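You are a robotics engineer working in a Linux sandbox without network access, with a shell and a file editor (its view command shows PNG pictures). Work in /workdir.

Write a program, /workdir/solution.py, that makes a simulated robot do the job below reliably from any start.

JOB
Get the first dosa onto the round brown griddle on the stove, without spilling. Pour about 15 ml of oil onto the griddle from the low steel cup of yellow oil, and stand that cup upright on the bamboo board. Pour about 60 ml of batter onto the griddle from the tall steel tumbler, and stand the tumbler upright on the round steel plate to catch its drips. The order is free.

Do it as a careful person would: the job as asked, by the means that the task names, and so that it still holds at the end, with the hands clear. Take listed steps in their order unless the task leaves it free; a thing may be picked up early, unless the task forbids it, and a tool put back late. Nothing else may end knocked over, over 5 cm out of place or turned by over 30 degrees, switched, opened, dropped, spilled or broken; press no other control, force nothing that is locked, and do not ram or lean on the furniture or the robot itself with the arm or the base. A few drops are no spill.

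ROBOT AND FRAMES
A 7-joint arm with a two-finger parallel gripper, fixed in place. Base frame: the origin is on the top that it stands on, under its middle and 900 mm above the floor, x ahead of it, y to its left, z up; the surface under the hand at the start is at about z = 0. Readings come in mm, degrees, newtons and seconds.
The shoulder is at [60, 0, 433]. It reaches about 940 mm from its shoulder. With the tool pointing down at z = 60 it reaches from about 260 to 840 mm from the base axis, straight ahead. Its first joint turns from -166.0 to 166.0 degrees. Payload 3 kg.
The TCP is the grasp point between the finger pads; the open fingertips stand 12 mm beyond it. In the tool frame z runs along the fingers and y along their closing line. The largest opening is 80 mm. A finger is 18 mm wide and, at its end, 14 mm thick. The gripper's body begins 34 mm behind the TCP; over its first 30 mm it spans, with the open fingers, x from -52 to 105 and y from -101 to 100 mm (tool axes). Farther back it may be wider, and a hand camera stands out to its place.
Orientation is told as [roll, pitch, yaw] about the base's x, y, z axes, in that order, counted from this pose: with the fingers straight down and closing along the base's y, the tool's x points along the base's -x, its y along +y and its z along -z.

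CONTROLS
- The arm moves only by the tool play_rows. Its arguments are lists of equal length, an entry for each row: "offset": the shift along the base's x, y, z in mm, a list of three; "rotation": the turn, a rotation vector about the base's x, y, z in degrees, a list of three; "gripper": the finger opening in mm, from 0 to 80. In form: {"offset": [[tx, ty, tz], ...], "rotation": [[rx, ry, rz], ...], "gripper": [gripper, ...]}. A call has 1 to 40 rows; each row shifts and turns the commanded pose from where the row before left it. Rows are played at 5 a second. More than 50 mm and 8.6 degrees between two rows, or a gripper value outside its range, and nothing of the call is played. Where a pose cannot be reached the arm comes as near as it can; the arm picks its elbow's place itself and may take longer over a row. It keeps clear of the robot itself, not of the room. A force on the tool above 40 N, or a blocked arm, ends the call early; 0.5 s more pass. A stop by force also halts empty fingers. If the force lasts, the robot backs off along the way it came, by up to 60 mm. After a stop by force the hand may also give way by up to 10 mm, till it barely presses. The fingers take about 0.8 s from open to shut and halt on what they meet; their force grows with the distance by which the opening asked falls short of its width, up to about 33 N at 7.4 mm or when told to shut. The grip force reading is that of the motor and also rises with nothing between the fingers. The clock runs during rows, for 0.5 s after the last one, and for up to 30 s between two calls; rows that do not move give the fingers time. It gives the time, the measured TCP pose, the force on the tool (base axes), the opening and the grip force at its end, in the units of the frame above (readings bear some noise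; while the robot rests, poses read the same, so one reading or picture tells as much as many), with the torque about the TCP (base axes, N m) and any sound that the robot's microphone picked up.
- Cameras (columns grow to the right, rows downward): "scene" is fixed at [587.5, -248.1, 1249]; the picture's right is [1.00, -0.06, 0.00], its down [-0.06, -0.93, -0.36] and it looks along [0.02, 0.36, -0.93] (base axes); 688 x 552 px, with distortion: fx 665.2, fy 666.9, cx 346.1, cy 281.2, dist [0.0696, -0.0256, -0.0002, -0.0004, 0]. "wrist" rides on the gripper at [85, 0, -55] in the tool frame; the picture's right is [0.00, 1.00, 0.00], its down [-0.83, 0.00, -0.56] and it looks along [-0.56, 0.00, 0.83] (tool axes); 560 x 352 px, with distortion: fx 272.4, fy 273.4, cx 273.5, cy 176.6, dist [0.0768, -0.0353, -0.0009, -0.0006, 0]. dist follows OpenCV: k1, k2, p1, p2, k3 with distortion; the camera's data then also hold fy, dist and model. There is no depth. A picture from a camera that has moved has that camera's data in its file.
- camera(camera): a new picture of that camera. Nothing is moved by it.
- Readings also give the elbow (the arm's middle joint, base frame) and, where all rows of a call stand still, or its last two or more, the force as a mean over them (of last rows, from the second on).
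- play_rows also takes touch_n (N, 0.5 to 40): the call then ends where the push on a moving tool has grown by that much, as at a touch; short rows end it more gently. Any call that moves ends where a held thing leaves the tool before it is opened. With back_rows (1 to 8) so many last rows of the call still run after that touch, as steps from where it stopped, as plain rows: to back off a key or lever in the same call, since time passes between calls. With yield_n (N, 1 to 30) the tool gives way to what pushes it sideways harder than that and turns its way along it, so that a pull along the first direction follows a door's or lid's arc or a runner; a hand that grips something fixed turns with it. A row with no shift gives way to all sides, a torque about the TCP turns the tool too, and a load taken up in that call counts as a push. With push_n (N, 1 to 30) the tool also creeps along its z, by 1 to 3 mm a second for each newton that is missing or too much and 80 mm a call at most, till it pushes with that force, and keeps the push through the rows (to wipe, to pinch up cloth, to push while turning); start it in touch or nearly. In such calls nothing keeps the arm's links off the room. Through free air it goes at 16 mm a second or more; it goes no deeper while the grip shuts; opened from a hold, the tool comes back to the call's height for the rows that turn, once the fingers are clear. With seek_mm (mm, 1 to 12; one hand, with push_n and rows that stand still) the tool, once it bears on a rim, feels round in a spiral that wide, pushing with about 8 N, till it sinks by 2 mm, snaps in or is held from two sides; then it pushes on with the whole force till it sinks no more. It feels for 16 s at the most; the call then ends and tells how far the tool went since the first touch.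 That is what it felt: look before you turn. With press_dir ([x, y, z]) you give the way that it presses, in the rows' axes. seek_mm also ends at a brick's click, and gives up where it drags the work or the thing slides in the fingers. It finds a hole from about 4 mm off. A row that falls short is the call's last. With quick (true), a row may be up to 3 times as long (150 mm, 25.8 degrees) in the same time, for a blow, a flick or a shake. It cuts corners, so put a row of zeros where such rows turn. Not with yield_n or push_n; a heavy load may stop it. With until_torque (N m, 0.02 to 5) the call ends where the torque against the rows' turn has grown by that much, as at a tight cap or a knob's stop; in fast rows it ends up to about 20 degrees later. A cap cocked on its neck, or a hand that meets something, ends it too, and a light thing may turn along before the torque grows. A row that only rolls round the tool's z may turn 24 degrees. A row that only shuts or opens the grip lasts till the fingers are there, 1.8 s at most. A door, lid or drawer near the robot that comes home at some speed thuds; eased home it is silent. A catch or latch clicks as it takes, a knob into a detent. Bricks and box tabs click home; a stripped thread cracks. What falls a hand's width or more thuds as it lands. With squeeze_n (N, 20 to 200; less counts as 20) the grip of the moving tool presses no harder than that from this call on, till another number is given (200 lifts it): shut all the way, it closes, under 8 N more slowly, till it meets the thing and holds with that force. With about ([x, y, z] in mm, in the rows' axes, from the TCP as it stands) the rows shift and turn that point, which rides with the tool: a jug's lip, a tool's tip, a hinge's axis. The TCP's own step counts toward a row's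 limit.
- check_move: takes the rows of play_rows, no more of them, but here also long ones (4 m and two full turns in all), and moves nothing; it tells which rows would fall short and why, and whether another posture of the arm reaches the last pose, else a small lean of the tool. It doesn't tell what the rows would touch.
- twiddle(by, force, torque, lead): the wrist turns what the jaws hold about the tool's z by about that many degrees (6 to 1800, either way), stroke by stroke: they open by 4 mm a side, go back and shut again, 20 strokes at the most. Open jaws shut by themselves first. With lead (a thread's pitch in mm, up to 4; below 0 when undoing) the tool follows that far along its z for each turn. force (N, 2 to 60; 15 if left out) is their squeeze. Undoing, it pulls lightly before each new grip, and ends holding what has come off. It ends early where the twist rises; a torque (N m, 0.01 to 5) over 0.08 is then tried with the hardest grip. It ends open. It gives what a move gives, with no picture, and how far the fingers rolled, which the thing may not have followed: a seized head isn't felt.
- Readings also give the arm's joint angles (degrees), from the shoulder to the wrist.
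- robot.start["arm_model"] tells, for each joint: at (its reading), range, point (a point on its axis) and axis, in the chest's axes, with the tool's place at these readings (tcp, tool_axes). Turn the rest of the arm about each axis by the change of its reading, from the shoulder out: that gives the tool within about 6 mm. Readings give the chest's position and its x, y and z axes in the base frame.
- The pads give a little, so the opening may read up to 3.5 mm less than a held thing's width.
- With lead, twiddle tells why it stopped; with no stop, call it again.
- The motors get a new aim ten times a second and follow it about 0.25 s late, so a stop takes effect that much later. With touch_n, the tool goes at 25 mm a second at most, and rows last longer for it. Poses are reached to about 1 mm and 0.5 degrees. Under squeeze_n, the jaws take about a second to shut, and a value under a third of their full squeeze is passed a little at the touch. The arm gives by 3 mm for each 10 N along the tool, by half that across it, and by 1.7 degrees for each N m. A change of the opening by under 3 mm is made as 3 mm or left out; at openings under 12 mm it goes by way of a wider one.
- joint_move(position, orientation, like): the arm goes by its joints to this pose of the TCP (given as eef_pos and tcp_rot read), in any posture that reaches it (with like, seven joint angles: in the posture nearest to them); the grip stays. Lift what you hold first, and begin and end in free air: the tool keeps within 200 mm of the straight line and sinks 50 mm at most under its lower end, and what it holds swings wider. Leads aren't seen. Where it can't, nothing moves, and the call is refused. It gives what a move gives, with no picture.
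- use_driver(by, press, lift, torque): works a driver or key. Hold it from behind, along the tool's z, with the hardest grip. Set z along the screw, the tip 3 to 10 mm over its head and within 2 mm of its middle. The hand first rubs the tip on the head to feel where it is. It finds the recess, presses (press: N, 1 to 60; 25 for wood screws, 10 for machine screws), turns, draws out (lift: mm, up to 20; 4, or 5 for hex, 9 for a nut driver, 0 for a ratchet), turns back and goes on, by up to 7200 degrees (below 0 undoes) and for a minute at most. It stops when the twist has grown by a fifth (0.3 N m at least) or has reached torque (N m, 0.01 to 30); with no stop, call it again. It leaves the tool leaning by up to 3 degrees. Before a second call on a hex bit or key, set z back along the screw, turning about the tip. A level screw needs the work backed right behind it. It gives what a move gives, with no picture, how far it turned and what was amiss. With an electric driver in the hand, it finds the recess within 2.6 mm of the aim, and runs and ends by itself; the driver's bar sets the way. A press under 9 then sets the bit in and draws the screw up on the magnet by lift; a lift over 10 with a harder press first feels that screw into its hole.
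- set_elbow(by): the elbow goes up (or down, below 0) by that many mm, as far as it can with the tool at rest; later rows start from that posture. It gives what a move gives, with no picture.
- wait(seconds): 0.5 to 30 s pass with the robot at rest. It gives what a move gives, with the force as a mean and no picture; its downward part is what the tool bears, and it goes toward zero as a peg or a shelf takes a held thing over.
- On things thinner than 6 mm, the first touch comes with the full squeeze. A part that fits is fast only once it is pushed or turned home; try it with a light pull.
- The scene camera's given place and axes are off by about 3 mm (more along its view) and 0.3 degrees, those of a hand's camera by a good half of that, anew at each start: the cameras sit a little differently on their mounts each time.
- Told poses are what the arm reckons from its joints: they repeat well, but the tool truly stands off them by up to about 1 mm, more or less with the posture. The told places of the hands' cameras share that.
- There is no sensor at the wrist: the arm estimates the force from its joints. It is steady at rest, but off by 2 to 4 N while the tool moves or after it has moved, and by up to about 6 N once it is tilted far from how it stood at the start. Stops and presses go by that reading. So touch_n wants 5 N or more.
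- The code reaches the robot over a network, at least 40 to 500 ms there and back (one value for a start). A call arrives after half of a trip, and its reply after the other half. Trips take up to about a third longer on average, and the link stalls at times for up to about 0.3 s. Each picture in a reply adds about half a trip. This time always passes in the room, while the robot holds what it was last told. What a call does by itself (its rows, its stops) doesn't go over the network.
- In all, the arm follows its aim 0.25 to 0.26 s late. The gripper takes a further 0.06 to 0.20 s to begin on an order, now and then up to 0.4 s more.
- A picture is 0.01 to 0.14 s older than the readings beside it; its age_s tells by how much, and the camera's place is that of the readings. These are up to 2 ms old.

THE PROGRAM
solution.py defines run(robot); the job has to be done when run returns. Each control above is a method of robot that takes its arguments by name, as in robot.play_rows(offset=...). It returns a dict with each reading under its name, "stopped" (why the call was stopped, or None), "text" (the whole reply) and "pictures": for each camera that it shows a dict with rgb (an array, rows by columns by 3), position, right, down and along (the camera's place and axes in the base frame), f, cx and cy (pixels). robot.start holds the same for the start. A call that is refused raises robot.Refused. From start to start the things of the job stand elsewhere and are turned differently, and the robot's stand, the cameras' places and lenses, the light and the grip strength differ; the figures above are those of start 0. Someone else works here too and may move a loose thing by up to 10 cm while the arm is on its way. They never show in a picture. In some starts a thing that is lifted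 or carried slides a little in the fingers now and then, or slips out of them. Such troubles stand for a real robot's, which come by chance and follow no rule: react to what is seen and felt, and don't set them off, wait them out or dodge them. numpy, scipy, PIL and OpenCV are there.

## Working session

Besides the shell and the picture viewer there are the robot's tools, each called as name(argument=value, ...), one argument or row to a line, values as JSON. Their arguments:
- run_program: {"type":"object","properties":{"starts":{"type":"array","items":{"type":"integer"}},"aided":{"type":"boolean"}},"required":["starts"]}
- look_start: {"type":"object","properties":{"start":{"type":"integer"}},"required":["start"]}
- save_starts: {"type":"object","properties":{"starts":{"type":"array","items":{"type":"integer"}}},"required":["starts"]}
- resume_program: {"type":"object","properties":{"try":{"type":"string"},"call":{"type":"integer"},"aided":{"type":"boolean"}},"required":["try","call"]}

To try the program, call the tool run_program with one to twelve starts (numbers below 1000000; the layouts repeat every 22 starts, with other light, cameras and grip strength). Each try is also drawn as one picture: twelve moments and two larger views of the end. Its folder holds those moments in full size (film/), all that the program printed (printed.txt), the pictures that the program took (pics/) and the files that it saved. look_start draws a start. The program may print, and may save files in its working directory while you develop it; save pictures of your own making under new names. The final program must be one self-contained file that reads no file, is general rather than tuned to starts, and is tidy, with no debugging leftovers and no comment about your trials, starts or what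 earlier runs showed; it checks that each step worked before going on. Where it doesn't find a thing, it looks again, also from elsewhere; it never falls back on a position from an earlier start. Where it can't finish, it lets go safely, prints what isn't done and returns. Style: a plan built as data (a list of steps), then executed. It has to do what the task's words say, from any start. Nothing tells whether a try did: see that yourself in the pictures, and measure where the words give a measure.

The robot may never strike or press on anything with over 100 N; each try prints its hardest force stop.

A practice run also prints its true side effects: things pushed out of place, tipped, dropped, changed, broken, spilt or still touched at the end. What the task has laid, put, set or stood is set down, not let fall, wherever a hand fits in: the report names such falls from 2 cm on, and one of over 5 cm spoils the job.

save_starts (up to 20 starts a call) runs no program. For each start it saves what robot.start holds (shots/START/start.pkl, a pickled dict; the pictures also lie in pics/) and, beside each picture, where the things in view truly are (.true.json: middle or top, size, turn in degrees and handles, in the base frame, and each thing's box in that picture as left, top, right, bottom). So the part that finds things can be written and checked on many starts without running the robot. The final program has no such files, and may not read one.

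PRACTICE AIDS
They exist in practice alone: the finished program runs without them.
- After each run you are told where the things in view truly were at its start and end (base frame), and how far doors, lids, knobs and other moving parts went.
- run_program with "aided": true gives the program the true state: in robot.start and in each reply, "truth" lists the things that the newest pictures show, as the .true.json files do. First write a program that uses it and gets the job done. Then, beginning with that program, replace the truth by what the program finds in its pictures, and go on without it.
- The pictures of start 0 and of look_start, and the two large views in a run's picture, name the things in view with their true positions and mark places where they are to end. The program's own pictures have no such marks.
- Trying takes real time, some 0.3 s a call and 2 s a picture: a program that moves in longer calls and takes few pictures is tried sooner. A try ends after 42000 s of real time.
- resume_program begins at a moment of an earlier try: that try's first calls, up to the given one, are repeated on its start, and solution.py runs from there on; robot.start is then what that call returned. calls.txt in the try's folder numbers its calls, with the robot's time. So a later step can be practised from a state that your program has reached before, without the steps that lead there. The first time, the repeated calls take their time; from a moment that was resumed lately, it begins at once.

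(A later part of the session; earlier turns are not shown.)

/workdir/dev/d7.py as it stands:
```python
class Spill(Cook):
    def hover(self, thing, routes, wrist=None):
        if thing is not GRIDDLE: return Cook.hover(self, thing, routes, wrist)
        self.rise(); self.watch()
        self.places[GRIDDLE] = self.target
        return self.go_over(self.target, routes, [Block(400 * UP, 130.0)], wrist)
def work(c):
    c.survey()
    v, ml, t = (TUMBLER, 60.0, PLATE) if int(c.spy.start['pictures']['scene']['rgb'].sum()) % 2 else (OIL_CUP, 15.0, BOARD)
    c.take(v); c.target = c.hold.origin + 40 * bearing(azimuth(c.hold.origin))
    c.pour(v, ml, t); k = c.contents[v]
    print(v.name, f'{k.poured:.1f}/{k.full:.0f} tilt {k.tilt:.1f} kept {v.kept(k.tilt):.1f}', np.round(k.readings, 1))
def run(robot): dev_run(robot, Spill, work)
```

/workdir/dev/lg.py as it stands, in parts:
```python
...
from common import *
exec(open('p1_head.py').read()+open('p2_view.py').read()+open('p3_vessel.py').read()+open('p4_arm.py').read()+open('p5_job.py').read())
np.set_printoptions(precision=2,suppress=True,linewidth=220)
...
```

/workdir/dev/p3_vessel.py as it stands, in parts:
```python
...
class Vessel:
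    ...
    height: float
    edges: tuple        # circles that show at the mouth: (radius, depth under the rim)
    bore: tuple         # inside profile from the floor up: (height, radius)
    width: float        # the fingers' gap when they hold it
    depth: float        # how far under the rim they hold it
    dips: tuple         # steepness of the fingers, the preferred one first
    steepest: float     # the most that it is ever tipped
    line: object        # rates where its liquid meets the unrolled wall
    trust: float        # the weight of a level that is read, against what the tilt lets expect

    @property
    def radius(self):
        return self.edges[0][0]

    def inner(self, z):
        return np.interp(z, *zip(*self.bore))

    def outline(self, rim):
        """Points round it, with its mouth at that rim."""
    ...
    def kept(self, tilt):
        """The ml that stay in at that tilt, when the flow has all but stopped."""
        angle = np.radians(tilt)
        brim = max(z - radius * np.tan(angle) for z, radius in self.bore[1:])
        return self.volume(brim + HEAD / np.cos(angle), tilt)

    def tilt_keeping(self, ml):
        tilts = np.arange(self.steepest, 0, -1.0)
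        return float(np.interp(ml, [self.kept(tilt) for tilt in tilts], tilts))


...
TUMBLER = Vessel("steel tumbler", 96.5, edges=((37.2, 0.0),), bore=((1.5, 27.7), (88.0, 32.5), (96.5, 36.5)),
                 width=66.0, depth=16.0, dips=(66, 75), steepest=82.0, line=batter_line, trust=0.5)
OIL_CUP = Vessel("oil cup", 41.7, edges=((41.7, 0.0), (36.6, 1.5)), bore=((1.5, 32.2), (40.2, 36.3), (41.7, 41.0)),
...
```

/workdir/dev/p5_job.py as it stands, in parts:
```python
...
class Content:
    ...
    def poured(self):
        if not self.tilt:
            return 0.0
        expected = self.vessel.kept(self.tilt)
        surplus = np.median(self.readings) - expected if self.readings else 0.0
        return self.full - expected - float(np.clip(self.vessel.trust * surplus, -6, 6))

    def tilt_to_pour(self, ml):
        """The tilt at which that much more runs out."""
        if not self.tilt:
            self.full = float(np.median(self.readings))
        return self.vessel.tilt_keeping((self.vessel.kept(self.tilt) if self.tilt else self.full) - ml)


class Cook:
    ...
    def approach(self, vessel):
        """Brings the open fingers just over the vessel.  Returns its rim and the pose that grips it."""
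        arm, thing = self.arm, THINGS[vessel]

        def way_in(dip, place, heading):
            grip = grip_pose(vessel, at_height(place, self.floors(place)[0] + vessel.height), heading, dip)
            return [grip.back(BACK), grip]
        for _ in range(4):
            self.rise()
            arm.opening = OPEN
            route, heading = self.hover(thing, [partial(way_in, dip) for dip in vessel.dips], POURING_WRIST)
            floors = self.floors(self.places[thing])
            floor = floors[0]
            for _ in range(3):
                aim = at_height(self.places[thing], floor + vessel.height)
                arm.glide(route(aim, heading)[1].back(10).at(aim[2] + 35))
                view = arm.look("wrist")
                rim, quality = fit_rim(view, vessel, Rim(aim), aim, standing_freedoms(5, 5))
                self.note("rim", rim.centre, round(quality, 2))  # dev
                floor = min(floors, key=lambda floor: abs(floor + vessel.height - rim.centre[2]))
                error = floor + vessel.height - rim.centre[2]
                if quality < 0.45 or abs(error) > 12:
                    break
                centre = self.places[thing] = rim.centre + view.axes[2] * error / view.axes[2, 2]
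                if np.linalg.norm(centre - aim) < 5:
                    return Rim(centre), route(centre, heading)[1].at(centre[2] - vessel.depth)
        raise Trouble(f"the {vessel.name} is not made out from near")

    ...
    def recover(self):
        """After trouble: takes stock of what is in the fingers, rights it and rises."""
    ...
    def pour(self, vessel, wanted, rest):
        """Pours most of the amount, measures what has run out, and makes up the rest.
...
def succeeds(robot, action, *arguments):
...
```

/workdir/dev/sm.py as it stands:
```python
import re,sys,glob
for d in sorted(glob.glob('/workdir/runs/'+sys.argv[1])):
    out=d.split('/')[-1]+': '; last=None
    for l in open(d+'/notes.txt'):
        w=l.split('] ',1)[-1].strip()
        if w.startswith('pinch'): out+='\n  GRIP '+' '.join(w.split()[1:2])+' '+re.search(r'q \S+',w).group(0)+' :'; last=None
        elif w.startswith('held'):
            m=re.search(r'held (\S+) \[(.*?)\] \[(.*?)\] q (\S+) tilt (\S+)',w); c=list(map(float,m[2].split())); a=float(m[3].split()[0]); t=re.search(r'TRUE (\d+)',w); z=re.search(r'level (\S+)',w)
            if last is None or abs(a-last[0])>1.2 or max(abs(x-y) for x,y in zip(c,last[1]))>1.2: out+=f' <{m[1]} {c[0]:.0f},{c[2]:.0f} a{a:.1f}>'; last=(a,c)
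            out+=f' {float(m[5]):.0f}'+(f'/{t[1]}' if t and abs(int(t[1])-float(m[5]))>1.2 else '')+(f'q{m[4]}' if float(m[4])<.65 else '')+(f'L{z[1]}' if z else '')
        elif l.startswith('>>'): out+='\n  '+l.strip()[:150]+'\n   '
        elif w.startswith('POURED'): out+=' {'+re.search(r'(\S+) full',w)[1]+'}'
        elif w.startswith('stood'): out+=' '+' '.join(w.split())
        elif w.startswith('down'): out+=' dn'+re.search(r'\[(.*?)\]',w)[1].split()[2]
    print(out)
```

run_program(
  starts=[0,2,6,9,13,21,1,3,7,8,17,39],
  aided=true,
)

```text
start 0: the program ran to its end; ended at 65 s after 34 calls; force stops 0; side effects: none; picture: runs/021_start0/film.png
truly, at the start (base frame, mm): oil cup middle [699.0, -78.0, 22.0], turned -16.0 degrees; tawa griddle middle [874.0, 277.0, 154.0], turned -38.0 degrees; bamboo board top [290.0, 280.0, 18.0], turned 0.0 degrees; steel tumbler middle [656.0, 56.0, 49.0], turned 112.0 degrees; steel plate top [321.0, -45.0, 4.0], turned -103.0 degrees; bamboo board middle [290.0, 280.0, 9.0], turned 0.0 degrees
truly, at the end (base frame, mm): oil cup middle [699.0, -78.0, 22.0], turned -16.0 degrees; tawa griddle middle [874.0, 277.0, 154.0], turned -38.0 degrees; bamboo board top [290.0, 280.0, 18.0], turned 0.0 degrees; steel tumbler middle [326.0, -44.0, 53.0], turned 154.0 degrees; steel plate top [321.0, -45.0, 4.0], turned -103.0 degrees; steel plate middle [321.0, -45.0, 11.0], turned -103.0 degrees; bamboo board middle [290.0, 280.0, 9.0], turned 0.0 degrees
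truly, parts that move: left stove knob turns from 0 (shut) to 165 (open) degrees: 0 at the start, 0 to 0 on the way, 0 at the end; top right drawer unit drawer slides from 0 (shut) to 475 (open) mm: 0 at the start, 0 to 0 on the way, 0 at the end; second right drawer unit drawer slides from 0 (shut) to 475 (open) mm: 0 at the start, 0 to 0 on the way, 0 at the end; right stove knob turns from 0 (shut) to 165 (open) degrees: 0 at the start, 0 to 0 on the way, 0 at the end
EXC Trouble('the steel tumbler slid in the fingers')

start 2: the program ran to its end; ended at 86 s after 41 calls; force stops 0; side effects: spilled 16 ml or g; oil cup is still touched; something was spilt; picture: runs/021_start2/film.png
truly, at the start (base frame, mm): oil cup middle [817.0, 25.0, 22.0], turned -160.0 degrees; tawa griddle middle [874.0, 277.0, 154.0], turned -38.0 degrees; steel tumbler middle [743.0, -94.0, 49.0], turned 87.0 degrees; steel plate top [335.0, -39.0, 4.0], turned -102.0 degrees; bamboo board middle [290.0, 280.0, 9.0], turned 0.0 degrees; steel plate middle [335.0, -39.0, 11.0], turned -102.0 degrees
truly, at the end (base frame, mm): oil cup middle [808.0, 78.0, 214.0], turned -156.0 degrees; tawa griddle middle [874.0, 277.0, 154.0], turned -38.0 degrees; bamboo board top [290.0, 280.0, 18.0], turned 0.0 degrees; steel tumbler middle [743.0, -94.0, 49.0], turned 87.0 degrees; left stove knob middle [860.0, 154.0, 58.0], turned to 0.0 degrees (shut 0.0, open 165.0); steel ladle middle [571.0, 268.0, 16.0], turned 88.0 degrees; burner head middle [1140.0, 335.0, 107.0], turned 0.0 degrees; pan support middle [1140.0, 335.0, 109.0], turned 0.0 degrees
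truly, parts that move: left stove knob turns from 0 (shut) to 165 (open) degrees: 0 at the start, 0 to 0 on the way, 0 at the end; right stove knob turns from 0 (shut) to 165 (open) degrees: 0 at the start, 0 to 0 on the way, 0 at the end
oil cup 14.9/49 tilt 47.1 kept 32.9 [34.5 34.5]

start 6: the program ran to its end; ended at 88 s after 41 calls; force stops 0; side effects: spilled 52 ml or g; steel tumbler is still touched; something was spilt; picture: runs/021_start6/film.png
truly, at the start (base frame, mm): oil cup middle [863.0, 33.0, 22.0], turned 0.0 degrees; tawa griddle middle [874.0, 277.0, 154.0], turned -38.0 degrees; bamboo board top [290.0, 280.0, 18.0], turned 0.0 degrees; steel tumbler middle [615.0, -12.0, 49.0], turned 144.0 degrees; steel plate top [380.0, -10.0, 4.0], turned 0.0 degrees; bamboo board middle [290.0, 280.0, 9.0], turned 0.0 degrees
truly, at the end (base frame, mm): oil cup middle [863.0, 33.0, 22.0], turned 0.0 degrees; tawa griddle middle [874.0, 277.0, 154.0], turned -38.0 degrees; bamboo board top [290.0, 280.0, 18.0], turned 0.0 degrees; steel tumbler middle [625.0, 41.0, 240.0], turned 147.0 degrees; steel plate top [380.0, -10.0, 4.0], turned 0.0 degrees; left stove knob middle [860.0, 154.0, 58.0], turned to 0.0 degrees (shut 0.0, open 165.0); steel plate middle [380.0, -10.0, 11.0], turned 0.0 degrees; steel ladle middle [571.0, 268.0, 16.0], turned 88.0 degrees; pan support middle [800.0, 335.0, 109.0], turned 0.0 degrees; top right drawer unit drawer middle [800.0, 93.0, -120.0], slid to 0.0 (shut 0.0, open 475.0)
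truly, parts that move: left stove knob turns from 0 (shut) to 165 (open) degrees: 0 at the start, 0 to 0 on the way, 0 at the end; top right drawer unit drawer slides from 0 (shut) to 475 (open) mm: 0 at the start, 0 to 0 on the way, 0 at the end
steel tumbler 60.6/112 tilt 69.9 kept 52.9 [48.8 50.1]

start 9: the program ran to its end; ended at 89 s after 42 calls; force stops 0; side effects: spilled 53 ml or g; steel tumbler is still touched; something was spilt; picture: runs/021_start9/film.png
truly, at the start (base frame, mm): oil cup middle [776.0, -26.0, 22.0], turned 170.0 degrees; tawa griddle middle [874.0, 277.0, 154.0], turned -38.0 degrees; bamboo board top [290.0, 280.0, 18.0], turned 0.0 degrees; steel tumbler middle [642.0, -19.0, 49.0], turned 146.0 degrees; steel plate top [380.0, -10.0, 4.0], turned 0.0 degrees
truly, at the end (base frame, mm): oil cup middle [776.0, -26.0, 22.0], turned 170.0 degrees; tawa griddle middle [874.0, 277.0, 154.0], turned -38.0 degrees; bamboo board top [290.0, 280.0, 18.0], turned 0.0 degrees; steel tumbler middle [656.0, 34.0, 239.0], turned 150.0 degrees; steel plate top [380.0, -10.0, 4.0], turned 0.0 degrees; left stove knob middle [860.0, 154.0, 58.0], turned to 0.0 degrees (shut 0.0, open 165.0); steel ladle middle [571.0, 268.0, 16.0], turned 88.0 degrees; steel plate middle [380.0, -10.0, 11.0], turned 0.0 degrees
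truly, parts that move: left stove knob turns from 0 (shut) to 165 (open) degrees: 0 at the start, 0 to 0 on the way, 0 at the end
steel tumbler 61.4/116 tilt 69.3 kept 55.1 [54.1 54.2]

start 13: the program ran to its end; ended at 97 s after 41 calls; force stops 0; side effects: spilled 55 ml or g; steel tumbler is still touched; something was spilt; picture: runs/021_start13/film.png
truly, at the start (base frame, mm): oil cup middle [842.0, 51.0, 22.0], turned 12.0 degrees; tawa griddle middle [874.0, 277.0, 154.0], turned -38.0 degrees; bamboo board top [290.0, 280.0, 18.0], turned 0.0 degrees; steel tumbler middle [674.0, -114.0, 49.0], turned 108.0 degrees; steel plate top [372.0, -61.0, 4.0], turned 90.0 degrees
truly, at the end (base frame, mm): oil cup middle [842.0, 51.0, 22.0], turned 12.0 degrees; tawa griddle middle [874.0, 277.0, 154.0], turned -38.0 degrees; bamboo board top [290.0, 280.0, 18.0], turned 0.0 degrees; steel tumbler middle [695.0, -63.0, 240.0], turned 111.0 degrees; steel plate top [372.0, -61.0, 4.0], turned 90.0 degrees; left stove knob middle [860.0, 154.0, 58.0], turned to 0.0 degrees (shut 0.0, open 165.0); steel plate middle [372.0, -61.0, 11.0], turned 90.0 degrees; top right drawer unit drawer middle [800.0, 93.0, -120.0], slid to 0.0 (shut 0.0, open 475.0)
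truly, parts that move: left stove knob turns from 0 (shut) to 165 (open) degrees: 0 at the start, 0 to 0 on the way, 0 at the end; top right drawer unit drawer slides from 0 (shut) to 475 (open) mm: 0 at the start, 0 to 0 on the way, 0 at the end; second right drawer unit drawer slides from 0 (shut) to 475 (open) mm: 0 at the start, 0 to 0 on the way, 0 at the end
steel tumbler 61.4/102 tilt 72.7 kept 42.1 [38.5 38.5]

start 21: the program ran to its end; ended at 89 s after 41 calls; force stops 0; side effects: spilled 15 ml or g; oil cup is still touched; something was spilt; picture: runs/021_start21/film.png
truly, at the start (base frame, mm): oil cup middle [814.0, 97.0, 22.0], turned -175.0 degrees; tawa griddle middle [874.0, 277.0, 154.0], turned -38.0 degrees; bamboo board top [290.0, 280.0, 18.0], turned 0.0 degrees; steel tumbler middle [610.0, -88.0, 49.0], turned 125.0 degrees; steel plate top [279.0, -41.0, 4.0], turned 83.0 degrees; bamboo board middle [290.0, 280.0, 9.0], turned 0.0 degrees; salt tin lid middle [130.0, 535.0, 56.0], turned 0.0 degrees; red check tea towel middle [359.0, 545.0, 3.0], its own corners [[461.0, 469.0, 1.0], [462.0, 475.0, 3.0], [454.0, 473.0, 4.0], [452.0, 471.0, 7.0]], 26% lying open
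truly, at the end (base frame, mm): oil cup middle [832.0, 43.0, 214.0], turned -153.0 degrees; tawa griddle middle [874.0, 277.0, 154.0], turned -38.0 degrees; bamboo board top [290.0, 280.0, 18.0], turned 0.0 degrees; steel tumbler middle [610.0, -88.0, 49.0], turned 125.0 degrees; left stove knob middle [860.0, 154.0, 58.0], turned to 0.0 degrees (shut 0.0, open 165.0); right stove knob middle [1080.0, 154.0, 58.0], turned to 0.0 degrees (shut 0.0, open 165.0); steel ladle middle [571.0, 268.0, 16.0], turned 88.0 degrees; burner head middle [1140.0, 335.0, 107.0], turned 0.0 degrees; pan support middle [1140.0, 335.0, 109.0], turned 0.0 degrees
truly, parts that move: left stove knob turns from 0 (shut) to 165 (open) degrees: 0 at the start, 0 to 0 on the way, 0 at the end; right stove knob turns from 0 (shut) to 165 (open) degrees: 0 at the start, 0 to 0 on the way, 0 at the end
oil cup 15.2/46 tilt 48.6 kept 30.6 [31.3 31.3]

start 1: the program ran to its end; ended at 99 s after 41 calls; force stops 0; side effects: spilled 58 ml or g; steel tumbler is still touched; something was spilt; picture: runs/021_start1/film.png
truly, at the start (base frame, mm): oil cup middle [852.0, -69.0, 22.0], turned -39.0 degrees; tawa griddle middle [874.0, 277.0, 154.0], turned -38.0 degrees; bamboo board top [290.0, 280.0, 18.0], turned 0.0 degrees; steel tumbler middle [584.0, -33.0, 49.0], turned -47.0 degrees; steel plate top [380.0, -10.0, 4.0], turned 0.0 degrees; steel plate middle [380.0, -10.0, 11.0], turned 0.0 degrees
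truly, at the end (base frame, mm): oil cup middle [852.0, -69.0, 22.0], turned -39.0 degrees; tawa griddle middle [874.0, 277.0, 154.0], turned -38.0 degrees; bamboo board top [290.0, 280.0, 18.0], turned 0.0 degrees; steel tumbler middle [602.0, 19.0, 239.0], turned -44.0 degrees; steel plate top [380.0, -10.0, 4.0], turned 0.0 degrees; steel plate middle [380.0, -10.0, 11.0], turned 0.0 degrees; left stove knob middle [860.0, 154.0, 58.0], turned to 0.0 degrees (shut 0.0, open 165.0); steel ladle middle [571.0, 268.0, 16.0], turned 88.0 degrees
truly, parts that move: left stove knob turns from 0 (shut) to 165 (open) degrees: 0 at the start, 0 to 0 on the way, 0 at the end
steel tumbler 62.0/104 tilt 72.2 kept 43.8 [41.2 40. ]

start 3: the program ran to its end; ended at 87 s after 41 calls; force stops 0; side effects: spilled 17 ml or g; oil cup is still touched; something was spilt; picture: runs/021_start3/film.png
truly, at the start (base frame, mm): oil cup middle [824.0, -108.0, 22.0], turned 32.0 degrees; tawa griddle middle [874.0, 277.0, 154.0], turned -38.0 degrees; bamboo board top [290.0, 280.0, 18.0], turned 0.0 degrees; steel tumbler middle [773.0, 15.0, 49.0], turned -39.0 degrees; steel plate top [380.0, -10.0, 4.0], turned 0.0 degrees
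truly, at the end (base frame, mm): oil cup middle [827.0, -165.0, 214.0], turned 50.0 degrees; tawa griddle middle [874.0, 277.0, 154.0], turned -38.0 degrees; bamboo board top [290.0, 280.0, 18.0], turned 0.0 degrees; steel tumbler middle [773.0, 15.0, 49.0], turned -39.0 degrees; steel plate top [380.0, -10.0, 4.0], turned 0.0 degrees; left stove knob middle [860.0, 154.0, 58.0], turned to 0.0 degrees (shut 0.0, open 165.0); right stove knob middle [1080.0, 154.0, 58.0], turned to 0.0 degrees (shut 0.0, open 165.0)
truly, parts that move: left stove knob turns from 0 (shut) to 165 (open) degrees: 0 at the start, 0 to 0 on the way, 0 at the end; right stove knob turns from 0 (shut) to 165 (open) degrees: 0 at the start, 0 to 0 on the way, 0 at the end
oil cup 15.6/48 tilt 48.5 kept 30.8 [32.  32.4]

start 7: the program ran to its end; ended at 31 s after 15 calls; force stops 0; side effects: oil cup is still touched; picture: runs/021_start7/film.png
truly, at the start (base frame, mm): oil cup middle [880.0, 12.0, 22.0], turned -143.0 degrees; tawa griddle middle [874.0, 277.0, 154.0], turned -38.0 degrees; steel tumbler middle [714.0, -3.0, 49.0], turned -117.0 degrees; steel plate top [380.0, -10.0, 4.0], turned 0.0 degrees; steel ladle middle [571.0, 268.0, 16.0], turned 88.0 degrees
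truly, at the end (base frame, mm): oil cup middle [880.0, 12.0, 281.0], turned -143.0 degrees; tawa griddle middle [874.0, 277.0, 154.0], turned -38.0 degrees; bamboo board top [290.0, 280.0, 18.0], turned 0.0 degrees; steel tumbler middle [714.0, -3.0, 49.0], turned -117.0 degrees; steel plate top [380.0, -10.0, 4.0], turned 0.0 degrees; left stove knob middle [860.0, 154.0, 58.0], turned to 0.0 degrees (shut 0.0, open 165.0); pan support middle [800.0, 335.0, 109.0], turned 0.0 degrees
truly, parts that move: left stove knob turns from 0 (shut) to 165 (open) degrees: 0 at the start, 0 to 0 on the way, 0 at the end; right stove knob turns from 0 (shut) to 165 (open) degrees: 0 at the start, 0 to 0 on the way, 0 at the end
EXC Trouble('no way of the hand is clear and within reach')

start 8: the program ran to its end; ended at 31 s after 15 calls; force stops 0; side effects: oil cup is still touched; picture: runs/021_start8/film.png
truly, at the start (base frame, mm): oil cup middle [890.0, -13.0, 22.0], turned -59.0 degrees; tawa griddle middle [874.0, 277.0, 154.0], turned -38.0 degrees; bamboo board top [290.0, 280.0, 18.0], turned 0.0 degrees; steel tumbler middle [744.0, 56.0, 49.0], turned -115.0 degrees; steel plate top [380.0, -10.0, 4.0], turned 0.0 degrees; bamboo board middle [290.0, 280.0, 9.0], turned 0.0 degrees; steel ladle middle [571.0, 268.0, 16.0], turned 88.0 degrees
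truly, at the end (base frame, mm): oil cup middle [893.0, -12.0, 281.0], turned -55.0 degrees; tawa griddle middle [874.0, 277.0, 154.0], turned -38.0 degrees; bamboo board top [290.0, 280.0, 18.0], turned 0.0 degrees; steel tumbler middle [744.0, 56.0, 49.0], turned -115.0 degrees; steel plate top [380.0, -10.0, 4.0], turned 0.0 degrees; left stove knob middle [860.0, 154.0, 58.0], turned to 0.0 degrees (shut 0.0, open 165.0); right stove knob middle [1080.0, 154.0, 58.0], turned to 0.0 degrees (shut 0.0, open 165.0); pan support middle [800.0, 335.0, 109.0], turned 0.0 degrees
truly, parts that move: left stove knob turns from 0 (shut) to 165 (open) degrees: 0 at the start, 0 to 0 on the way, 0 at the end; right stove knob turns from 0 (shut) to 165 (open) degrees: 0 at the start, 0 to 0 on the way, 0 at the end
EXC Trouble('no way of the hand is clear and within reach')

start 17: the program ran to its end; ended at 30 s after 15 calls; force stops 0; side effects: oil cup is still touched; picture: runs/021_start17/film.png
truly, at the start (base frame, mm): oil cup middle [647.0, -561.0, 22.0], turned 175.0 degrees; tawa griddle middle [814.0, -422.0, 154.0], turned -83.0 degrees; bamboo board top [403.0, -7.0, 18.0], turned -45.0 degrees; steel tumbler middle [342.0, -371.0, 49.0], turned -7.0 degrees; steel plate top [161.0, -224.0, 4.0], turned 49.0 degrees
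truly, at the end (base frame, mm): oil cup middle [646.0, -564.0, 278.0], turned 175.0 degrees; tawa griddle middle [814.0, -422.0, 154.0], turned -83.0 degrees; steel tumbler middle [342.0, -371.0, 49.0], turned -7.0 degrees; steel plate top [161.0, -224.0, 4.0], turned 49.0 degrees; left stove knob middle [717.0, -499.0, 58.0], turned to 0.0 degrees (shut 0.0, open 165.0); right stove knob middle [873.0, -654.0, 58.0], turned to 0.0 degrees (shut 0.0, open 165.0); top right drawer unit drawer middle [631.0, -500.0, -120.0], slid to 0.0 (shut 0.0, open 475.0); burner head middle [1043.0, -569.0, 107.0], turned -45.0 degrees; pan support middle [1043.0, -569.0, 109.0], turned -45.0 degrees
truly, parts that move: left stove knob turns from 0 (shut) to 165 (open) degrees: 0 at the start, 0 to 0 on the way, 0 at the end; right stove knob turns from 0 (shut) to 165 (open) degrees: 0 at the start, 0 to 0 on the way, 0 at the end; top right drawer unit drawer slides from 0 (shut) to 475 (open) mm: 0 at the start, 0 to 0 on the way, 0 at the end
EXC Trouble('no way of the hand is clear and within reach')

start 39: the program ran to its end; ended at 31 s after 15 calls; force stops 0; side effects: oil cup is still touched; picture: runs/021_start39/film.png
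truly, at the start (base frame, mm): oil cup middle [647.0, -561.0, 22.0], turned 175.0 degrees; tawa griddle middle [814.0, -422.0, 154.0], turned -83.0 degrees; bamboo board top [403.0, -7.0, 18.0], turned -45.0 degrees; steel tumbler middle [342.0, -371.0, 49.0], turned -7.0 degrees; steel plate top [161.0, -224.0, 4.0], turned 49.0 degrees
truly, at the end (base frame, mm): oil cup middle [646.0, -560.0, 280.0], turned 175.0 degrees; tawa griddle middle [814.0, -422.0, 154.0], turned -83.0 degrees; steel tumbler middle [342.0, -371.0, 49.0], turned -7.0 degrees; steel plate top [161.0, -224.0, 4.0], turned 49.0 degrees; left stove knob middle [717.0, -499.0, 58.0], turned to 0.0 degrees (shut 0.0, open 165.0); right stove knob middle [873.0, -654.0, 58.0], turned to 0.0 degrees (shut 0.0, open 165.0); top right drawer unit drawer middle [631.0, -500.0, -120.0], slid to 0.0 (shut 0.0, open 475.0); burner head middle [1043.0, -569.0, 107.0], turned -45.0 degrees; pan support middle [1043.0, -569.0, 109.0], turned -45.0 degrees
truly, parts that move: left stove knob turns from 0 (shut) to 165 (open) degrees: 0 at the start, 0 to 0 on the way, 0 at the end; right stove knob turns from 0 (shut) to 165 (open) degrees: 0 at the start, 0 to 0 on the way, 0 at the end; top right drawer unit drawer slides from 0 (shut) to 475 (open) mm: 0 at the start, 0 to 0 on the way, 0 at the end
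EXC Trouble('no way of the hand is clear and within reach')
```

```bash
cd /workdir/dev; python sm.py '021*' | cut -c1-300
```

```text
021_start0: 
  GRIP 66.1 q 0.88 : <66.1 8,-14 a23.3> 0L43.1 0L43.3 <66.1 7,-13 a12.0> 12/10 1L45.5 {0.0} 1L46.1 0/3L45.7 1/3L45.4 dn0.49 stood [ 3.46 2.34 -0.99] 0.91
  >> EXC Trouble('the steel tumbler slid in the fingers')
   
021_start1: 
  GRIP 66.0 q 0.93 : <66.0 8,-14 a23.6> 1L41.2 1L41.6 1L41.5 0L41.1 {0.0} 52 67 1L26.4 6L26.1 {41.7} 57 72 0L18.0 6L17.5 {62.0}
  >> steel tumbler 62.0/104 tilt 72.2 kept 43.8 [41.2 40. ]
   
021_start13: 
  GRIP 66.9 q 0.91 : <66.9 8,-14 a23.5> 0L40.6 1L40.4 0L40.6 0L40.4 {0.0} 53 68 0L25.1 6L24.4 {42.4} 58 72 0L16.9 6L17.0 {61.4}
  >> steel tumbler 61.4/102 tilt 72.7 kept 42.1 [38.5 38.5]
   
021_start17: 
  GRIP 74.2 q 0.77 : <74.2 7,-12 a23.6> 0L19.2 0L19.8 0L19.0
  >> EXC Trouble('no way of the hand is clear and within reach')
   
021_start2: 
  GRIP 73.4 q 0.83 : <73.4 5,-13 a15.2> 0L15.8 0L15.8 0L16.2 0L16.1 {0.0} 29 43 <73.4 5,-13 a14.0> 1L13.3 6L13.5 {9.0} 33 47 0L11.7 5L11.7 {14.9}
  >> oil cup 14.9/49 tilt 47.1 kept 32.9 [34.5 34.5]
   
021_start21: 
  GRIP 73.9 q 0.87 : <73.9 7,-12 a23.2> 0L15.2 0L15.2 0L15.1 0L15.1 {0.0} 30 45 0L12.4 6L12.4 {9.6} 34 48 0L10.8 6L10.8 {15.2}
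  >> oil cup 15.2/46 tilt 48.6 kept 30.6 [31.3 31.3]
   
021_start3: 
  GRIP 73.4 q 0.81 : <73.4 5,-13 a15.0> 0L15.4 0L15.4 1L15.6 0L15.6 {0.0} 31 44 <73.4 5,-13 a13.7> 0L13.0 6L13.2 {8.5} 34 48 0L11.0 6L11.1 {15.6}
  >> oil cup 15.6/48 tilt 48.5 kept 30.8 [32.  32.4]
   
021_start39: 
  GRIP 74.2 q 0.81 : <74.2 7,-12 a23.8> 1L19.4 1L19.6 0L19.4
  >> EXC Trouble('no way of the hand is clear and within reach')
   
021_start6: 
  GRIP 66.0 q 0.91 : <66.0 8,-14 a23.5> 1L44.2 1L44.2 1L44.0 0L43.8 {0.0} 50 66 0L28.1 6L28.0 {43.1} 54 70 1L21.0 6L21.4 {60.6}
  >> steel tumbler 60.6/112 tilt 69.9 kept 52.9 [48.8 50.1]
   
021_start7: 
  GRIP 73.5 q 0.87 : <73.5 5,-13 a14.4> 0L15.4 1L15.7 0L15.4
  >> EXC Trouble('no way of the hand is clear and within reach')
   
021_start8: 
  GRIP 73.6 q 0.76 : <73.6 7,-12 a23.4> 0L16.9 0L16.6 <72.5 9,-12 a23.4> 1L17.6
  >> EXC Trouble('no way of the hand is clear and within reach')
   
021_start9: 
  GRIP 67.0 q 0.91 : <67.0 8,-14 a22.9> 1L45.8 1L45.8 1L45.4 0L45.4 {0.0} 50 65 1L31.1 6L31.2 {41.1} 54/53 70/68 0L22.9 6L23.0 {61.4}
  >> steel tumbler 61.4/116 tilt 69.3 kept 55.1 [54.1 54.2]
   
```

```bash
cd /workdir/dev; python - <<'E'
def sub(path,old,new):
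    s=open(path).read(); assert old in s,(path,old); open(path,'w').write(s.replace(old,new,1))
sub('p3_vessel.py','''    trust: float        # the weight of a level that is read, against what the tilt lets expect
''','''    trust: float        # the weight of a level that is read, against what the tilt lets expect
    cling: float = 0.0  # ml by which what runs out falls short of what the level tells
''')
sub('p3_vessel.py','line=batter_line, trust=0.5)','line=batter_line, trust=0.5, cling=7.0)')
sub('p5_job.py','''        return self.full - expected - float(np.clip(self.vessel.trust * surplus, -6, 6))''','''        return self.full - self.vessel.cling - expected - float(np.clip(self.vessel.trust * surplus, -6, 6))''')
sub('p5_job.py','''        return self.vessel.tilt_keeping((self.vessel.kept(self.tilt) if self.tilt else self.full) - ml)''','''            return self.vessel.tilt_keeping(self.full - self.vessel.cling - ml)
        return self.vessel.tilt_keeping(self.vessel.kept(self.tilt) - ml)''')
sub('d7.py',"if int(c.spy.start['pictures']['scene']['rgb'].sum()) % 2 else","if 1 else")
sub('d7.py',"    c.pour(v, ml, t); k","    for _ in range(3):\n        if succeeds(c.spy, c.pour, v, ml, t): break\n        c.recover()\n    k")
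E
./mk.sh p1_head.py p2_view.py p3_vessel.py p4_arm.py p5_job.py d_log.py d7.py; sed -n '/^class Content/,/^class Cook/p' p5_job.py
```

```text
class Content:
    """What is known of the liquid in a vessel."""
    vessel: Vessel
    full: float = 0.0       # ml before it was first tipped
    tilt: float = 0.0       # the most that it has been tipped
    readings: list = field(default_factory=list)    # ml, as read since it was last tipped

    @property
    def poured(self):
        if not self.tilt:
            return 0.0
        expected = self.vessel.kept(self.tilt)
        surplus = np.median(self.readings) - expected if self.readings else 0.0
        return self.full - self.vessel.cling - expected - float(np.clip(self.vessel.trust * surplus, -6, 6))

    def tilt_to_pour(self, ml):
        """The tilt at which that much more runs out."""
        if not self.tilt:
            self.full = float(np.median(self.readings))
            return self.vessel.tilt_keeping(self.full - self.vessel.cling - ml)
        return self.vessel.tilt_keeping(self.vessel.kept(self.tilt) - ml)


class Cook:
```

run_program(
  starts=[0,2,3,7,17,39,32,34,19,20],
  aided=true,
)

```text
start 0: the program ran to its end; ended at 96 s after 42 calls; force stops 0; side effects: spilled 69 ml or g; steel tumbler is still touched; something was spilt; picture: runs/022_start0/film.png
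truly, at the start (base frame, mm): oil cup middle [699.0, -78.0, 22.0], turned -16.0 degrees; tawa griddle middle [874.0, 277.0, 154.0], turned -38.0 degrees; bamboo board top [290.0, 280.0, 18.0], turned 0.0 degrees; steel tumbler middle [656.0, 56.0, 49.0], turned 112.0 degrees; steel plate top [321.0, -45.0, 4.0], turned -103.0 degrees; bamboo board middle [290.0, 280.0, 9.0], turned 0.0 degrees
truly, at the end (base frame, mm): oil cup middle [699.0, -78.0, 22.0], turned -16.0 degrees; tawa griddle middle [874.0, 277.0, 154.0], turned -38.0 degrees; bamboo board top [290.0, 280.0, 18.0], turned 0.0 degrees; steel tumbler middle [698.0, 105.0, 240.0], turned -177.0 degrees; steel plate top [321.0, -45.0, 4.0], turned -103.0 degrees; left stove knob middle [860.0, 154.0, 58.0], turned to 0.0 degrees (shut 0.0, open 165.0); steel ladle middle [571.0, 268.0, 16.0], turned 88.0 degrees; top right drawer unit drawer middle [800.0, 93.0, -120.0], slid to 0.0 (shut 0.0, open 475.0); right stove knob middle [1080.0, 154.0, 58.0], turned to 0.0 degrees (shut 0.0, open 165.0)
truly, parts that move: left stove knob turns from 0 (shut) to 165 (open) degrees: 0 at the start, 0 to 0 on the way, 0 at the end; top right drawer unit drawer slides from 0 (shut) to 475 (open) mm: 0 at the start, 0 to 0 on the way, 0 at the end; second right drawer unit drawer slides from 0 (shut) to 475 (open) mm: 0 at the start, 0 to 0 on the way, 0 at the end; right stove knob turns from 0 (shut) to 165 (open) degrees: 0 at the start, 0 to 0 on the way, 0 at the end
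steel tumbler 58.1/110 tilt 72.5 kept 42.6 [45.4 49.1]

start 2: the program ran to its end; ended at 93 s after 42 calls; force stops 0; side effects: spilled 64 ml or g; steel tumbler is still touched; something was spilt; picture: runs/022_start2/film.png
truly, at the start (base frame, mm): oil cup middle [817.0, 25.0, 22.0], turned -160.0 degrees; tawa griddle middle [874.0, 277.0, 154.0], turned -38.0 degrees; steel tumbler middle [743.0, -94.0, 49.0], turned 87.0 degrees; steel plate top [335.0, -39.0, 4.0], turned -102.0 degrees; bamboo board middle [290.0, 280.0, 9.0], turned 0.0 degrees; steel plate middle [335.0, -39.0, 11.0], turned -102.0 degrees
truly, at the end (base frame, mm): oil cup middle [817.0, 25.0, 22.0], turned -160.0 degrees; tawa griddle middle [874.0, 277.0, 154.0], turned -38.0 degrees; bamboo board top [290.0, 280.0, 18.0], turned 0.0 degrees; steel tumbler middle [760.0, -42.0, 240.0], turned 90.0 degrees; left stove knob middle [860.0, 154.0, 58.0], turned to 0.0 degrees (shut 0.0, open 165.0); right stove knob middle [1080.0, 154.0, 58.0], turned to 0.0 degrees (shut 0.0, open 165.0)
truly, parts that move: left stove knob turns from 0 (shut) to 165 (open) degrees: 0 at the start, 0 to 0 on the way, 0 at the end; top right drawer unit drawer slides from 0 (shut) to 475 (open) mm: 0 at the start, 0 to 0 on the way, 0 at the end; right stove knob turns from 0 (shut) to 165 (open) degrees: 0 at the start, 0 to 0 on the way, 0 at the end
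steel tumbler 60.5/89 tilt 77.9 kept 24.4 [17.9 17.4]

start 3: the program ran to its end; ended at 91 s after 42 calls; force stops 0; side effects: spilled 60 ml or g; steel tumbler is still touched; something was spilt; picture: runs/022_start3/film.png
truly, at the start (base frame, mm): oil cup middle [824.0, -108.0, 22.0], turned 32.0 degrees; tawa griddle middle [874.0, 277.0, 154.0], turned -38.0 degrees; bamboo board top [290.0, 280.0, 18.0], turned 0.0 degrees; steel tumbler middle [773.0, 15.0, 49.0], turned -39.0 degrees; steel plate top [380.0, -10.0, 4.0], turned 0.0 degrees
truly, at the end (base frame, mm): oil cup middle [824.0, -108.0, 22.0], turned 32.0 degrees; tawa griddle middle [874.0, 277.0, 154.0], turned -38.0 degrees; bamboo board top [290.0, 280.0, 18.0], turned 0.0 degrees; steel tumbler middle [785.0, 69.0, 240.0], turned -37.0 degrees; steel plate top [380.0, -10.0, 4.0], turned 0.0 degrees; left stove knob middle [860.0, 154.0, 58.0], turned to 0.0 degrees (shut 0.0, open 165.0); right stove knob middle [1080.0, 154.0, 58.0], turned to 0.0 degrees (shut 0.0, open 165.0); steel ladle middle [571.0, 268.0, 16.0], turned 88.0 degrees
truly, parts that move: left stove knob turns from 0 (shut) to 165 (open) degrees: 0 at the start, 0 to 0 on the way, 0 at the end; right stove knob turns from 0 (shut) to 165 (open) degrees: 0 at the start, 0 to 0 on the way, 0 at the end
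steel tumbler 61.2/117 tilt 70.4 kept 50.8 [46.9 45.4]

start 7: the program ran to its end; ended at 91 s after 43 calls; force stops 0; side effects: spilled 65 ml or g; steel tumbler is still touched; something was spilt; picture: runs/022_start7/film.png
truly, at the start (base frame, mm): oil cup middle [880.0, 12.0, 22.0], turned -143.0 degrees; tawa griddle middle [874.0, 277.0, 154.0], turned -38.0 degrees; steel tumbler middle [714.0, -3.0, 49.0], turned -117.0 degrees; steel plate top [380.0, -10.0, 4.0], turned 0.0 degrees; steel ladle middle [571.0, 268.0, 16.0], turned 88.0 degrees
truly, at the end (base frame, mm): oil cup middle [880.0, 12.0, 22.0], turned -143.0 degrees; tawa griddle middle [874.0, 277.0, 154.0], turned -38.0 degrees; bamboo board top [290.0, 280.0, 18.0], turned 0.0 degrees; steel tumbler middle [726.0, 51.0, 239.0], turned -115.0 degrees; left stove knob middle [860.0, 154.0, 58.0], turned to 0.0 degrees (shut 0.0, open 165.0); steel ladle middle [571.0, 268.0, 16.0], turned 88.0 degrees; right stove knob middle [1080.0, 154.0, 58.0], turned to 0.0 degrees (shut 0.0, open 165.0); steel plate middle [380.0, -10.0, 11.0], turned 0.0 degrees
truly, parts that move: left stove knob turns from 0 (shut) to 165 (open) degrees: 0 at the start, 0 to 0 on the way, 0 at the end; right stove knob turns from 0 (shut) to 165 (open) degrees: 0 at the start, 0 to 0 on the way, 0 at the end
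steel tumbler 59.4/90 tilt 77.2 kept 26.4 [20.9 19.3]

start 17: the program ran to its end; ended at 85 s after 41 calls; force stops 0; side effects: spilled 59 ml or g; steel tumbler is still touched; something was spilt; picture: runs/022_start17/film.png
truly, at the start (base frame, mm): oil cup middle [647.0, -561.0, 22.0], turned 175.0 degrees; tawa griddle middle [814.0, -422.0, 154.0], turned -83.0 degrees; bamboo board top [403.0, -7.0, 18.0], turned -45.0 degrees; steel tumbler middle [342.0, -371.0, 49.0], turned -7.0 degrees; steel plate top [161.0, -224.0, 4.0], turned 49.0 degrees
truly, at the end (base frame, mm): oil cup middle [647.0, -561.0, 22.0], turned 175.0 degrees; tawa griddle middle [814.0, -422.0, 154.0], turned -83.0 degrees; steel tumbler middle [385.0, -341.0, 240.0], turned -5.0 degrees; steel plate top [161.0, -224.0, 4.0], turned 49.0 degrees; steel plate middle [161.0, -224.0, 11.0], turned 49.0 degrees; steel ladle middle [593.0, -214.0, 16.0], turned 43.0 degrees; bamboo board middle [403.0, -7.0, 9.0], turned -45.0 degrees; left stove knob middle [717.0, -499.0, 58.0], turned to 0.0 degrees (shut 0.0, open 165.0)
truly, parts that move: left stove knob turns from 0 (shut) to 165 (open) degrees: 0 at the start, 0 to 0 on the way, 0 at the end; top right drawer unit drawer slides from 0 (shut) to 475 (open) mm: 0 at the start, 0 to 0 on the way, 0 at the end
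steel tumbler 59.2/93 tilt 76.2 kept 29.6 [25.3 23.8]

start 39: the program ran to its end; ended at 89 s after 42 calls; force stops 0; side effects: spilled 57 ml or g; steel tumbler is still touched; something was spilt; picture: runs/022_start39/film.png
truly, at the start (base frame, mm): oil cup middle [647.0, -561.0, 22.0], turned 175.0 degrees; tawa griddle middle [814.0, -422.0, 154.0], turned -83.0 degrees; bamboo board top [403.0, -7.0, 18.0], turned -45.0 degrees; steel tumbler middle [342.0, -371.0, 49.0], turned -7.0 degrees; steel plate top [161.0, -224.0, 4.0], turned 49.0 degrees
truly, at the end (base frame, mm): oil cup middle [647.0, -561.0, 22.0], turned 175.0 degrees; tawa griddle middle [814.0, -422.0, 154.0], turned -83.0 degrees; bamboo board top [403.0, -7.0, 18.0], turned -45.0 degrees; steel tumbler middle [392.0, -346.0, 240.0], turned -5.0 degrees; steel plate top [161.0, -224.0, 4.0], turned 49.0 degrees; steel ladle middle [593.0, -214.0, 16.0], turned 43.0 degrees; steel plate middle [161.0, -224.0, 11.0], turned 49.0 degrees; left stove knob middle [717.0, -499.0, 58.0], turned to 0.0 degrees (shut 0.0, open 165.0); bamboo board middle [403.0, -7.0, 9.0], turned -45.0 degrees
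truly, parts that move: left stove knob turns from 0 (shut) to 165 (open) degrees: 0 at the start, 0 to 0 on the way, 0 at the end; top right drawer unit drawer slides from 0 (shut) to 475 (open) mm: 0 at the start, 0 to 0 on the way, 0 at the end
steel tumbler 59.5/113 tilt 71.7 kept 45.9 [46.9 45.7]

start 32: the program ran to its end; ended at 88 s after 42 calls; force stops 0; side effects: spilled 62 ml or g; steel tumbler is still touched; something was spilt; picture: runs/022_start32/film.png
truly, at the start (base frame, mm): oil cup middle [802.0, 67.0, 22.0], turned 148.0 degrees; tawa griddle middle [874.0, 277.0, 154.0], turned -38.0 degrees; steel tumbler middle [583.0, 18.0, 49.0], turned -106.0 degrees; steel plate top [386.0, -47.0, 4.0], turned 90.0 degrees
truly, at the end (base frame, mm): oil cup middle [802.0, 67.0, 22.0], turned 148.0 degrees; tawa griddle middle [874.0, 277.0, 154.0], turned -38.0 degrees; bamboo board top [290.0, 280.0, 18.0], turned 0.0 degrees; steel tumbler middle [590.0, 73.0, 240.0], turned -104.0 degrees; steel plate top [386.0, -47.0, 4.0], turned 90.0 degrees; steel ladle middle [571.0, 268.0, 16.0], turned 88.0 degrees; left stove knob middle [860.0, 154.0, 58.0], turned to 0.0 degrees (shut 0.0, open 165.0); steel plate middle [386.0, -47.0, 11.0], turned 90.0 degrees; pan support middle [800.0, 335.0, 109.0], turned 0.0 degrees
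truly, parts that move: left stove knob turns from 0 (shut) to 165 (open) degrees: 0 at the start, 0 to 0 on the way, 0 at the end
steel tumbler 60.3/112 tilt 71.6 kept 46.1 [43.6 42.2]

start 34: the program ran to its end; ended at 96 s after 41 calls; force stops 0; side effects: spilled 59 ml or g; steel tumbler is still touched; something was spilt; picture: runs/022_start34/film.png
truly, at the start (base frame, mm): oil cup middle [818.0, 75.0, 22.0], turned -29.0 degrees; tawa griddle middle [874.0, 277.0, 154.0], turned -38.0 degrees; bamboo board top [290.0, 280.0, 18.0], turned 0.0 degrees; steel tumbler middle [673.0, 98.0, 49.0], turned -92.0 degrees; steel plate top [380.0, -10.0, 4.0], turned 0.0 degrees; steel plate middle [380.0, -10.0, 11.0], turned 0.0 degrees
truly, at the end (base frame, mm): oil cup middle [818.0, 75.0, 22.0], turned -29.0 degrees; tawa griddle middle [874.0, 277.0, 154.0], turned -38.0 degrees; bamboo board top [290.0, 280.0, 18.0], turned 0.0 degrees; steel tumbler middle [698.0, 149.0, 239.0], turned 47.0 degrees; steel plate top [380.0, -10.0, 4.0], turned 0.0 degrees; left stove knob middle [860.0, 154.0, 58.0], turned to 0.0 degrees (shut 0.0, open 165.0); steel ladle middle [571.0, 268.0, 16.0], turned 88.0 degrees; steel plate middle [380.0, -10.0, 11.0], turned 0.0 degrees
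truly, parts that move: left stove knob turns from 0 (shut) to 165 (open) degrees: 0 at the start, 0 to 0 on the way, 0 at the end; top right drawer unit drawer slides from 0 (shut) to 475 (open) mm: 0 at the start, 0 to 0 on the way, 0 at the end; right stove knob turns from 0 (shut) to 165 (open) degrees: 0 at the start, 0 to 0 on the way, 0 at the end
steel tumbler 59.6/98 tilt 74.8 kept 34.5 [29.4 26.9]

start 19: the program ran to its end; ended at 87 s after 41 calls; force stops 0; side effects: spilled 64 ml or g; steel tumbler is still touched; something was spilt; picture: runs/022_start19/film.png
truly, at the start (base frame, mm): oil cup middle [780.0, 50.0, 22.0], turned -159.0 degrees; tawa griddle middle [874.0, 277.0, 154.0], turned -38.0 degrees; bamboo board top [290.0, 280.0, 18.0], turned 0.0 degrees; steel tumbler middle [604.0, 8.0, 49.0], turned 141.0 degrees; steel plate top [380.0, -10.0, 4.0], turned 0.0 degrees
truly, at the end (base frame, mm): oil cup middle [780.0, 50.0, 22.0], turned -159.0 degrees; tawa griddle middle [874.0, 277.0, 154.0], turned -38.0 degrees; bamboo board top [290.0, 280.0, 18.0], turned 0.0 degrees; steel tumbler middle [614.0, 62.0, 240.0], turned 143.0 degrees; steel plate top [380.0, -10.0, 4.0], turned 0.0 degrees; left stove knob middle [860.0, 154.0, 58.0], turned to 0.0 degrees (shut 0.0, open 165.0); steel ladle middle [571.0, 268.0, 16.0], turned 88.0 degrees; steel plate middle [380.0, -10.0, 11.0], turned 0.0 degrees
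truly, parts that move: left stove knob turns from 0 (shut) to 165 (open) degrees: 0 at the start, 0 to 0 on the way, 0 at the end
steel tumbler 62.5/120 tilt 70.1 kept 51.9 [51.  48.8]

start 20: the program ran to its end; ended at 87 s after 43 calls; force stops 0; side effects: spilled 72 ml or g; steel tumbler is still touched; something was spilt; picture: runs/022_start20/film.png
truly, at the start (base frame, mm): oil cup middle [839.0, -67.0, 22.0], turned -119.0 degrees; tawa griddle middle [874.0, 277.0, 154.0], turned -38.0 degrees; bamboo board top [290.0, 280.0, 18.0], turned 0.0 degrees; steel tumbler middle [628.0, -17.0, 49.0], turned 33.0 degrees; steel plate top [385.0, -59.0, 4.0], turned -177.0 degrees
truly, at the end (base frame, mm): oil cup middle [839.0, -67.0, 22.0], turned -119.0 degrees; tawa griddle middle [874.0, 277.0, 154.0], turned -38.0 degrees; bamboo board top [290.0, 280.0, 18.0], turned 0.0 degrees; steel tumbler middle [640.0, 39.0, 240.0], turned 36.0 degrees; steel plate top [385.0, -59.0, 4.0], turned -177.0 degrees; left stove knob middle [860.0, 154.0, 58.0], turned to 0.0 degrees (shut 0.0, open 165.0); steel ladle middle [571.0, 268.0, 16.0], turned 88.0 degrees; steel plate middle [385.0, -59.0, 11.0], turned -177.0 degrees
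truly, parts that move: left stove knob turns from 0 (shut) to 165 (open) degrees: 0 at the start, 0 to 0 on the way, 0 at the end
steel tumbler 61.8/116 tilt 71.5 kept 46.6 [48.1 47.6]
```

```bash
cd /workdir/dev; python sm.py '022*' | cut -c1-300
```

```text
022_start0: 
  GRIP 66.1 q 0.86 : <66.1 8,-14 a23.3> 0L43.1 1L43.7 <66.1 7,-13 a14.4> 9/8L44.7 <66.1 7,-13 a15.7> 2L43.2 {0.0} <66.1 6,-12 a13.7> 51/53 67/70 0/3L26.1 6/8L25.7 {41.6} 57/59 71/74 1/3L19.6 5/8L21.1 {58.1}
  >> steel tumbler 58.1/110 tilt 72.5 kept 42.6 [45.4 49.1]
   
022_start17: 
  GRIP 66.2 q 0.90 : <66.2 8,-14 a22.9> 1L37.6 1L38.0 1L37.4 0L36.6 {0.0} 56 73 1L16.8 6L16.4 {45.3} 60 76 1L11.8 6L11.2 {59.2}
  >> steel tumbler 59.2/93 tilt 76.2 kept 29.6 [25.3 23.8]
   
022_start19: 
  GRIP 66.4 q 0.94 : <66.4 8,-14 a23.3> 0L47.2 0L47.4 1L47.0 0L46.6 {0.0} 50 66 0L30.4 6L30.8 {40.5} 55 70 0L21.8 6L21.0 {62.5}
  >> steel tumbler 62.5/120 tilt 70.1 kept 51.9 [51.  48.8]
   
022_start2: 
  GRIP 67.2 q 0.92 : <67.2 8,-14 a23.4> 1L36.0 1L36.0 1L35.5 0L35.5 {0.0} 58 73 1L14.8 6L15.4 {44.9} 62 78 1L8.8 6L8.6 {60.5}
  >> steel tumbler 60.5/89 tilt 77.9 kept 24.4 [17.9 17.4]
   
022_start20: 
  GRIP 66.0 q 0.90 : <66.0 8,-14 a23.3> 0L45.6 0L45.6 0L46.0 0L45.6 {0.0} 51 <66.0 9,-14 a21.6> 65/67 0/2L29.7 6/8L29.9 {39.2} 56/58 70/73 1/2L20.7 6/8L20.5 {61.8}
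  >> steel tumbler 61.8/116 tilt 71.5 kept 46.6 [48.1 47.6]
   
022_start3: 
  GRIP 66.5 q 0.92 : <66.5 8,-14 a23.9> 1L46.2 1/0L46.2 2/0L45.4 0/2L45.2 {0.0} 50 67 0L27.4 6/4L27.0 {43.2} 55/54 70/69 0L20.2 6/5L19.6 {61.2}
  >> steel tumbler 61.2/117 tilt 70.4 kept 50.8 [46.9 45.4]
   
022_start32: 
  GRIP 67.3 q 0.92 : <67.3 8,-14 a23.2> 0L44.2 0L44.4 0L44.0 0L43.6 {0.0} 51 68 1L25.0 6L25.6 {43.3} 56 <67.3 8,-14 a21.9> 71/72 1L18.9 6L18.4 {60.3}
  >> steel tumbler 60.3/112 tilt 71.6 kept 46.1 [43.6 42.2]
   
022_start34: 
  GRIP 66.0 q 0.92 : <66.0 8,-14 a22.7> 1L39.6 1L40.0 0L38.8 0L38.7 {0.0} <66.0 8,-14 a22.2> 55 72 0L19.1 <66.0 8,-14 a23.4> 6L17.3 {45.6} 59 75 1L13.4 6L12.4 {59.6}
  >> steel tumbler 59.6/98 tilt 74.8 kept 34.5 [29.4 26.9]
   
022_start39: 
  GRIP 67.2 q 0.92 : <67.2 8,-14 a23.2> 0L44.8 0L44.6 0L44.2 0L44.2 {0.0} 52 68 0L26.2 6L26.3 {42.3} 57 71 0L20.2 6L19.7 {59.5}
  >> steel tumbler 59.5/113 tilt 71.7 kept 45.9 [46.9 45.7]
   
022_start7: 
  GRIP 66.3 q 0.93 : <66.3 8,-14 a24.0> 1L37.2 1/0L36.4 2/0L36.0 0L35.6 {0.0} 57 73 1L15.6 7L14.2 {45.7} 61 77 1L10.0 6L9.3 {59.4}
  >> steel tumbler 59.4/90 tilt 77.2 kept 26.4 [20.9 19.3]
   
```

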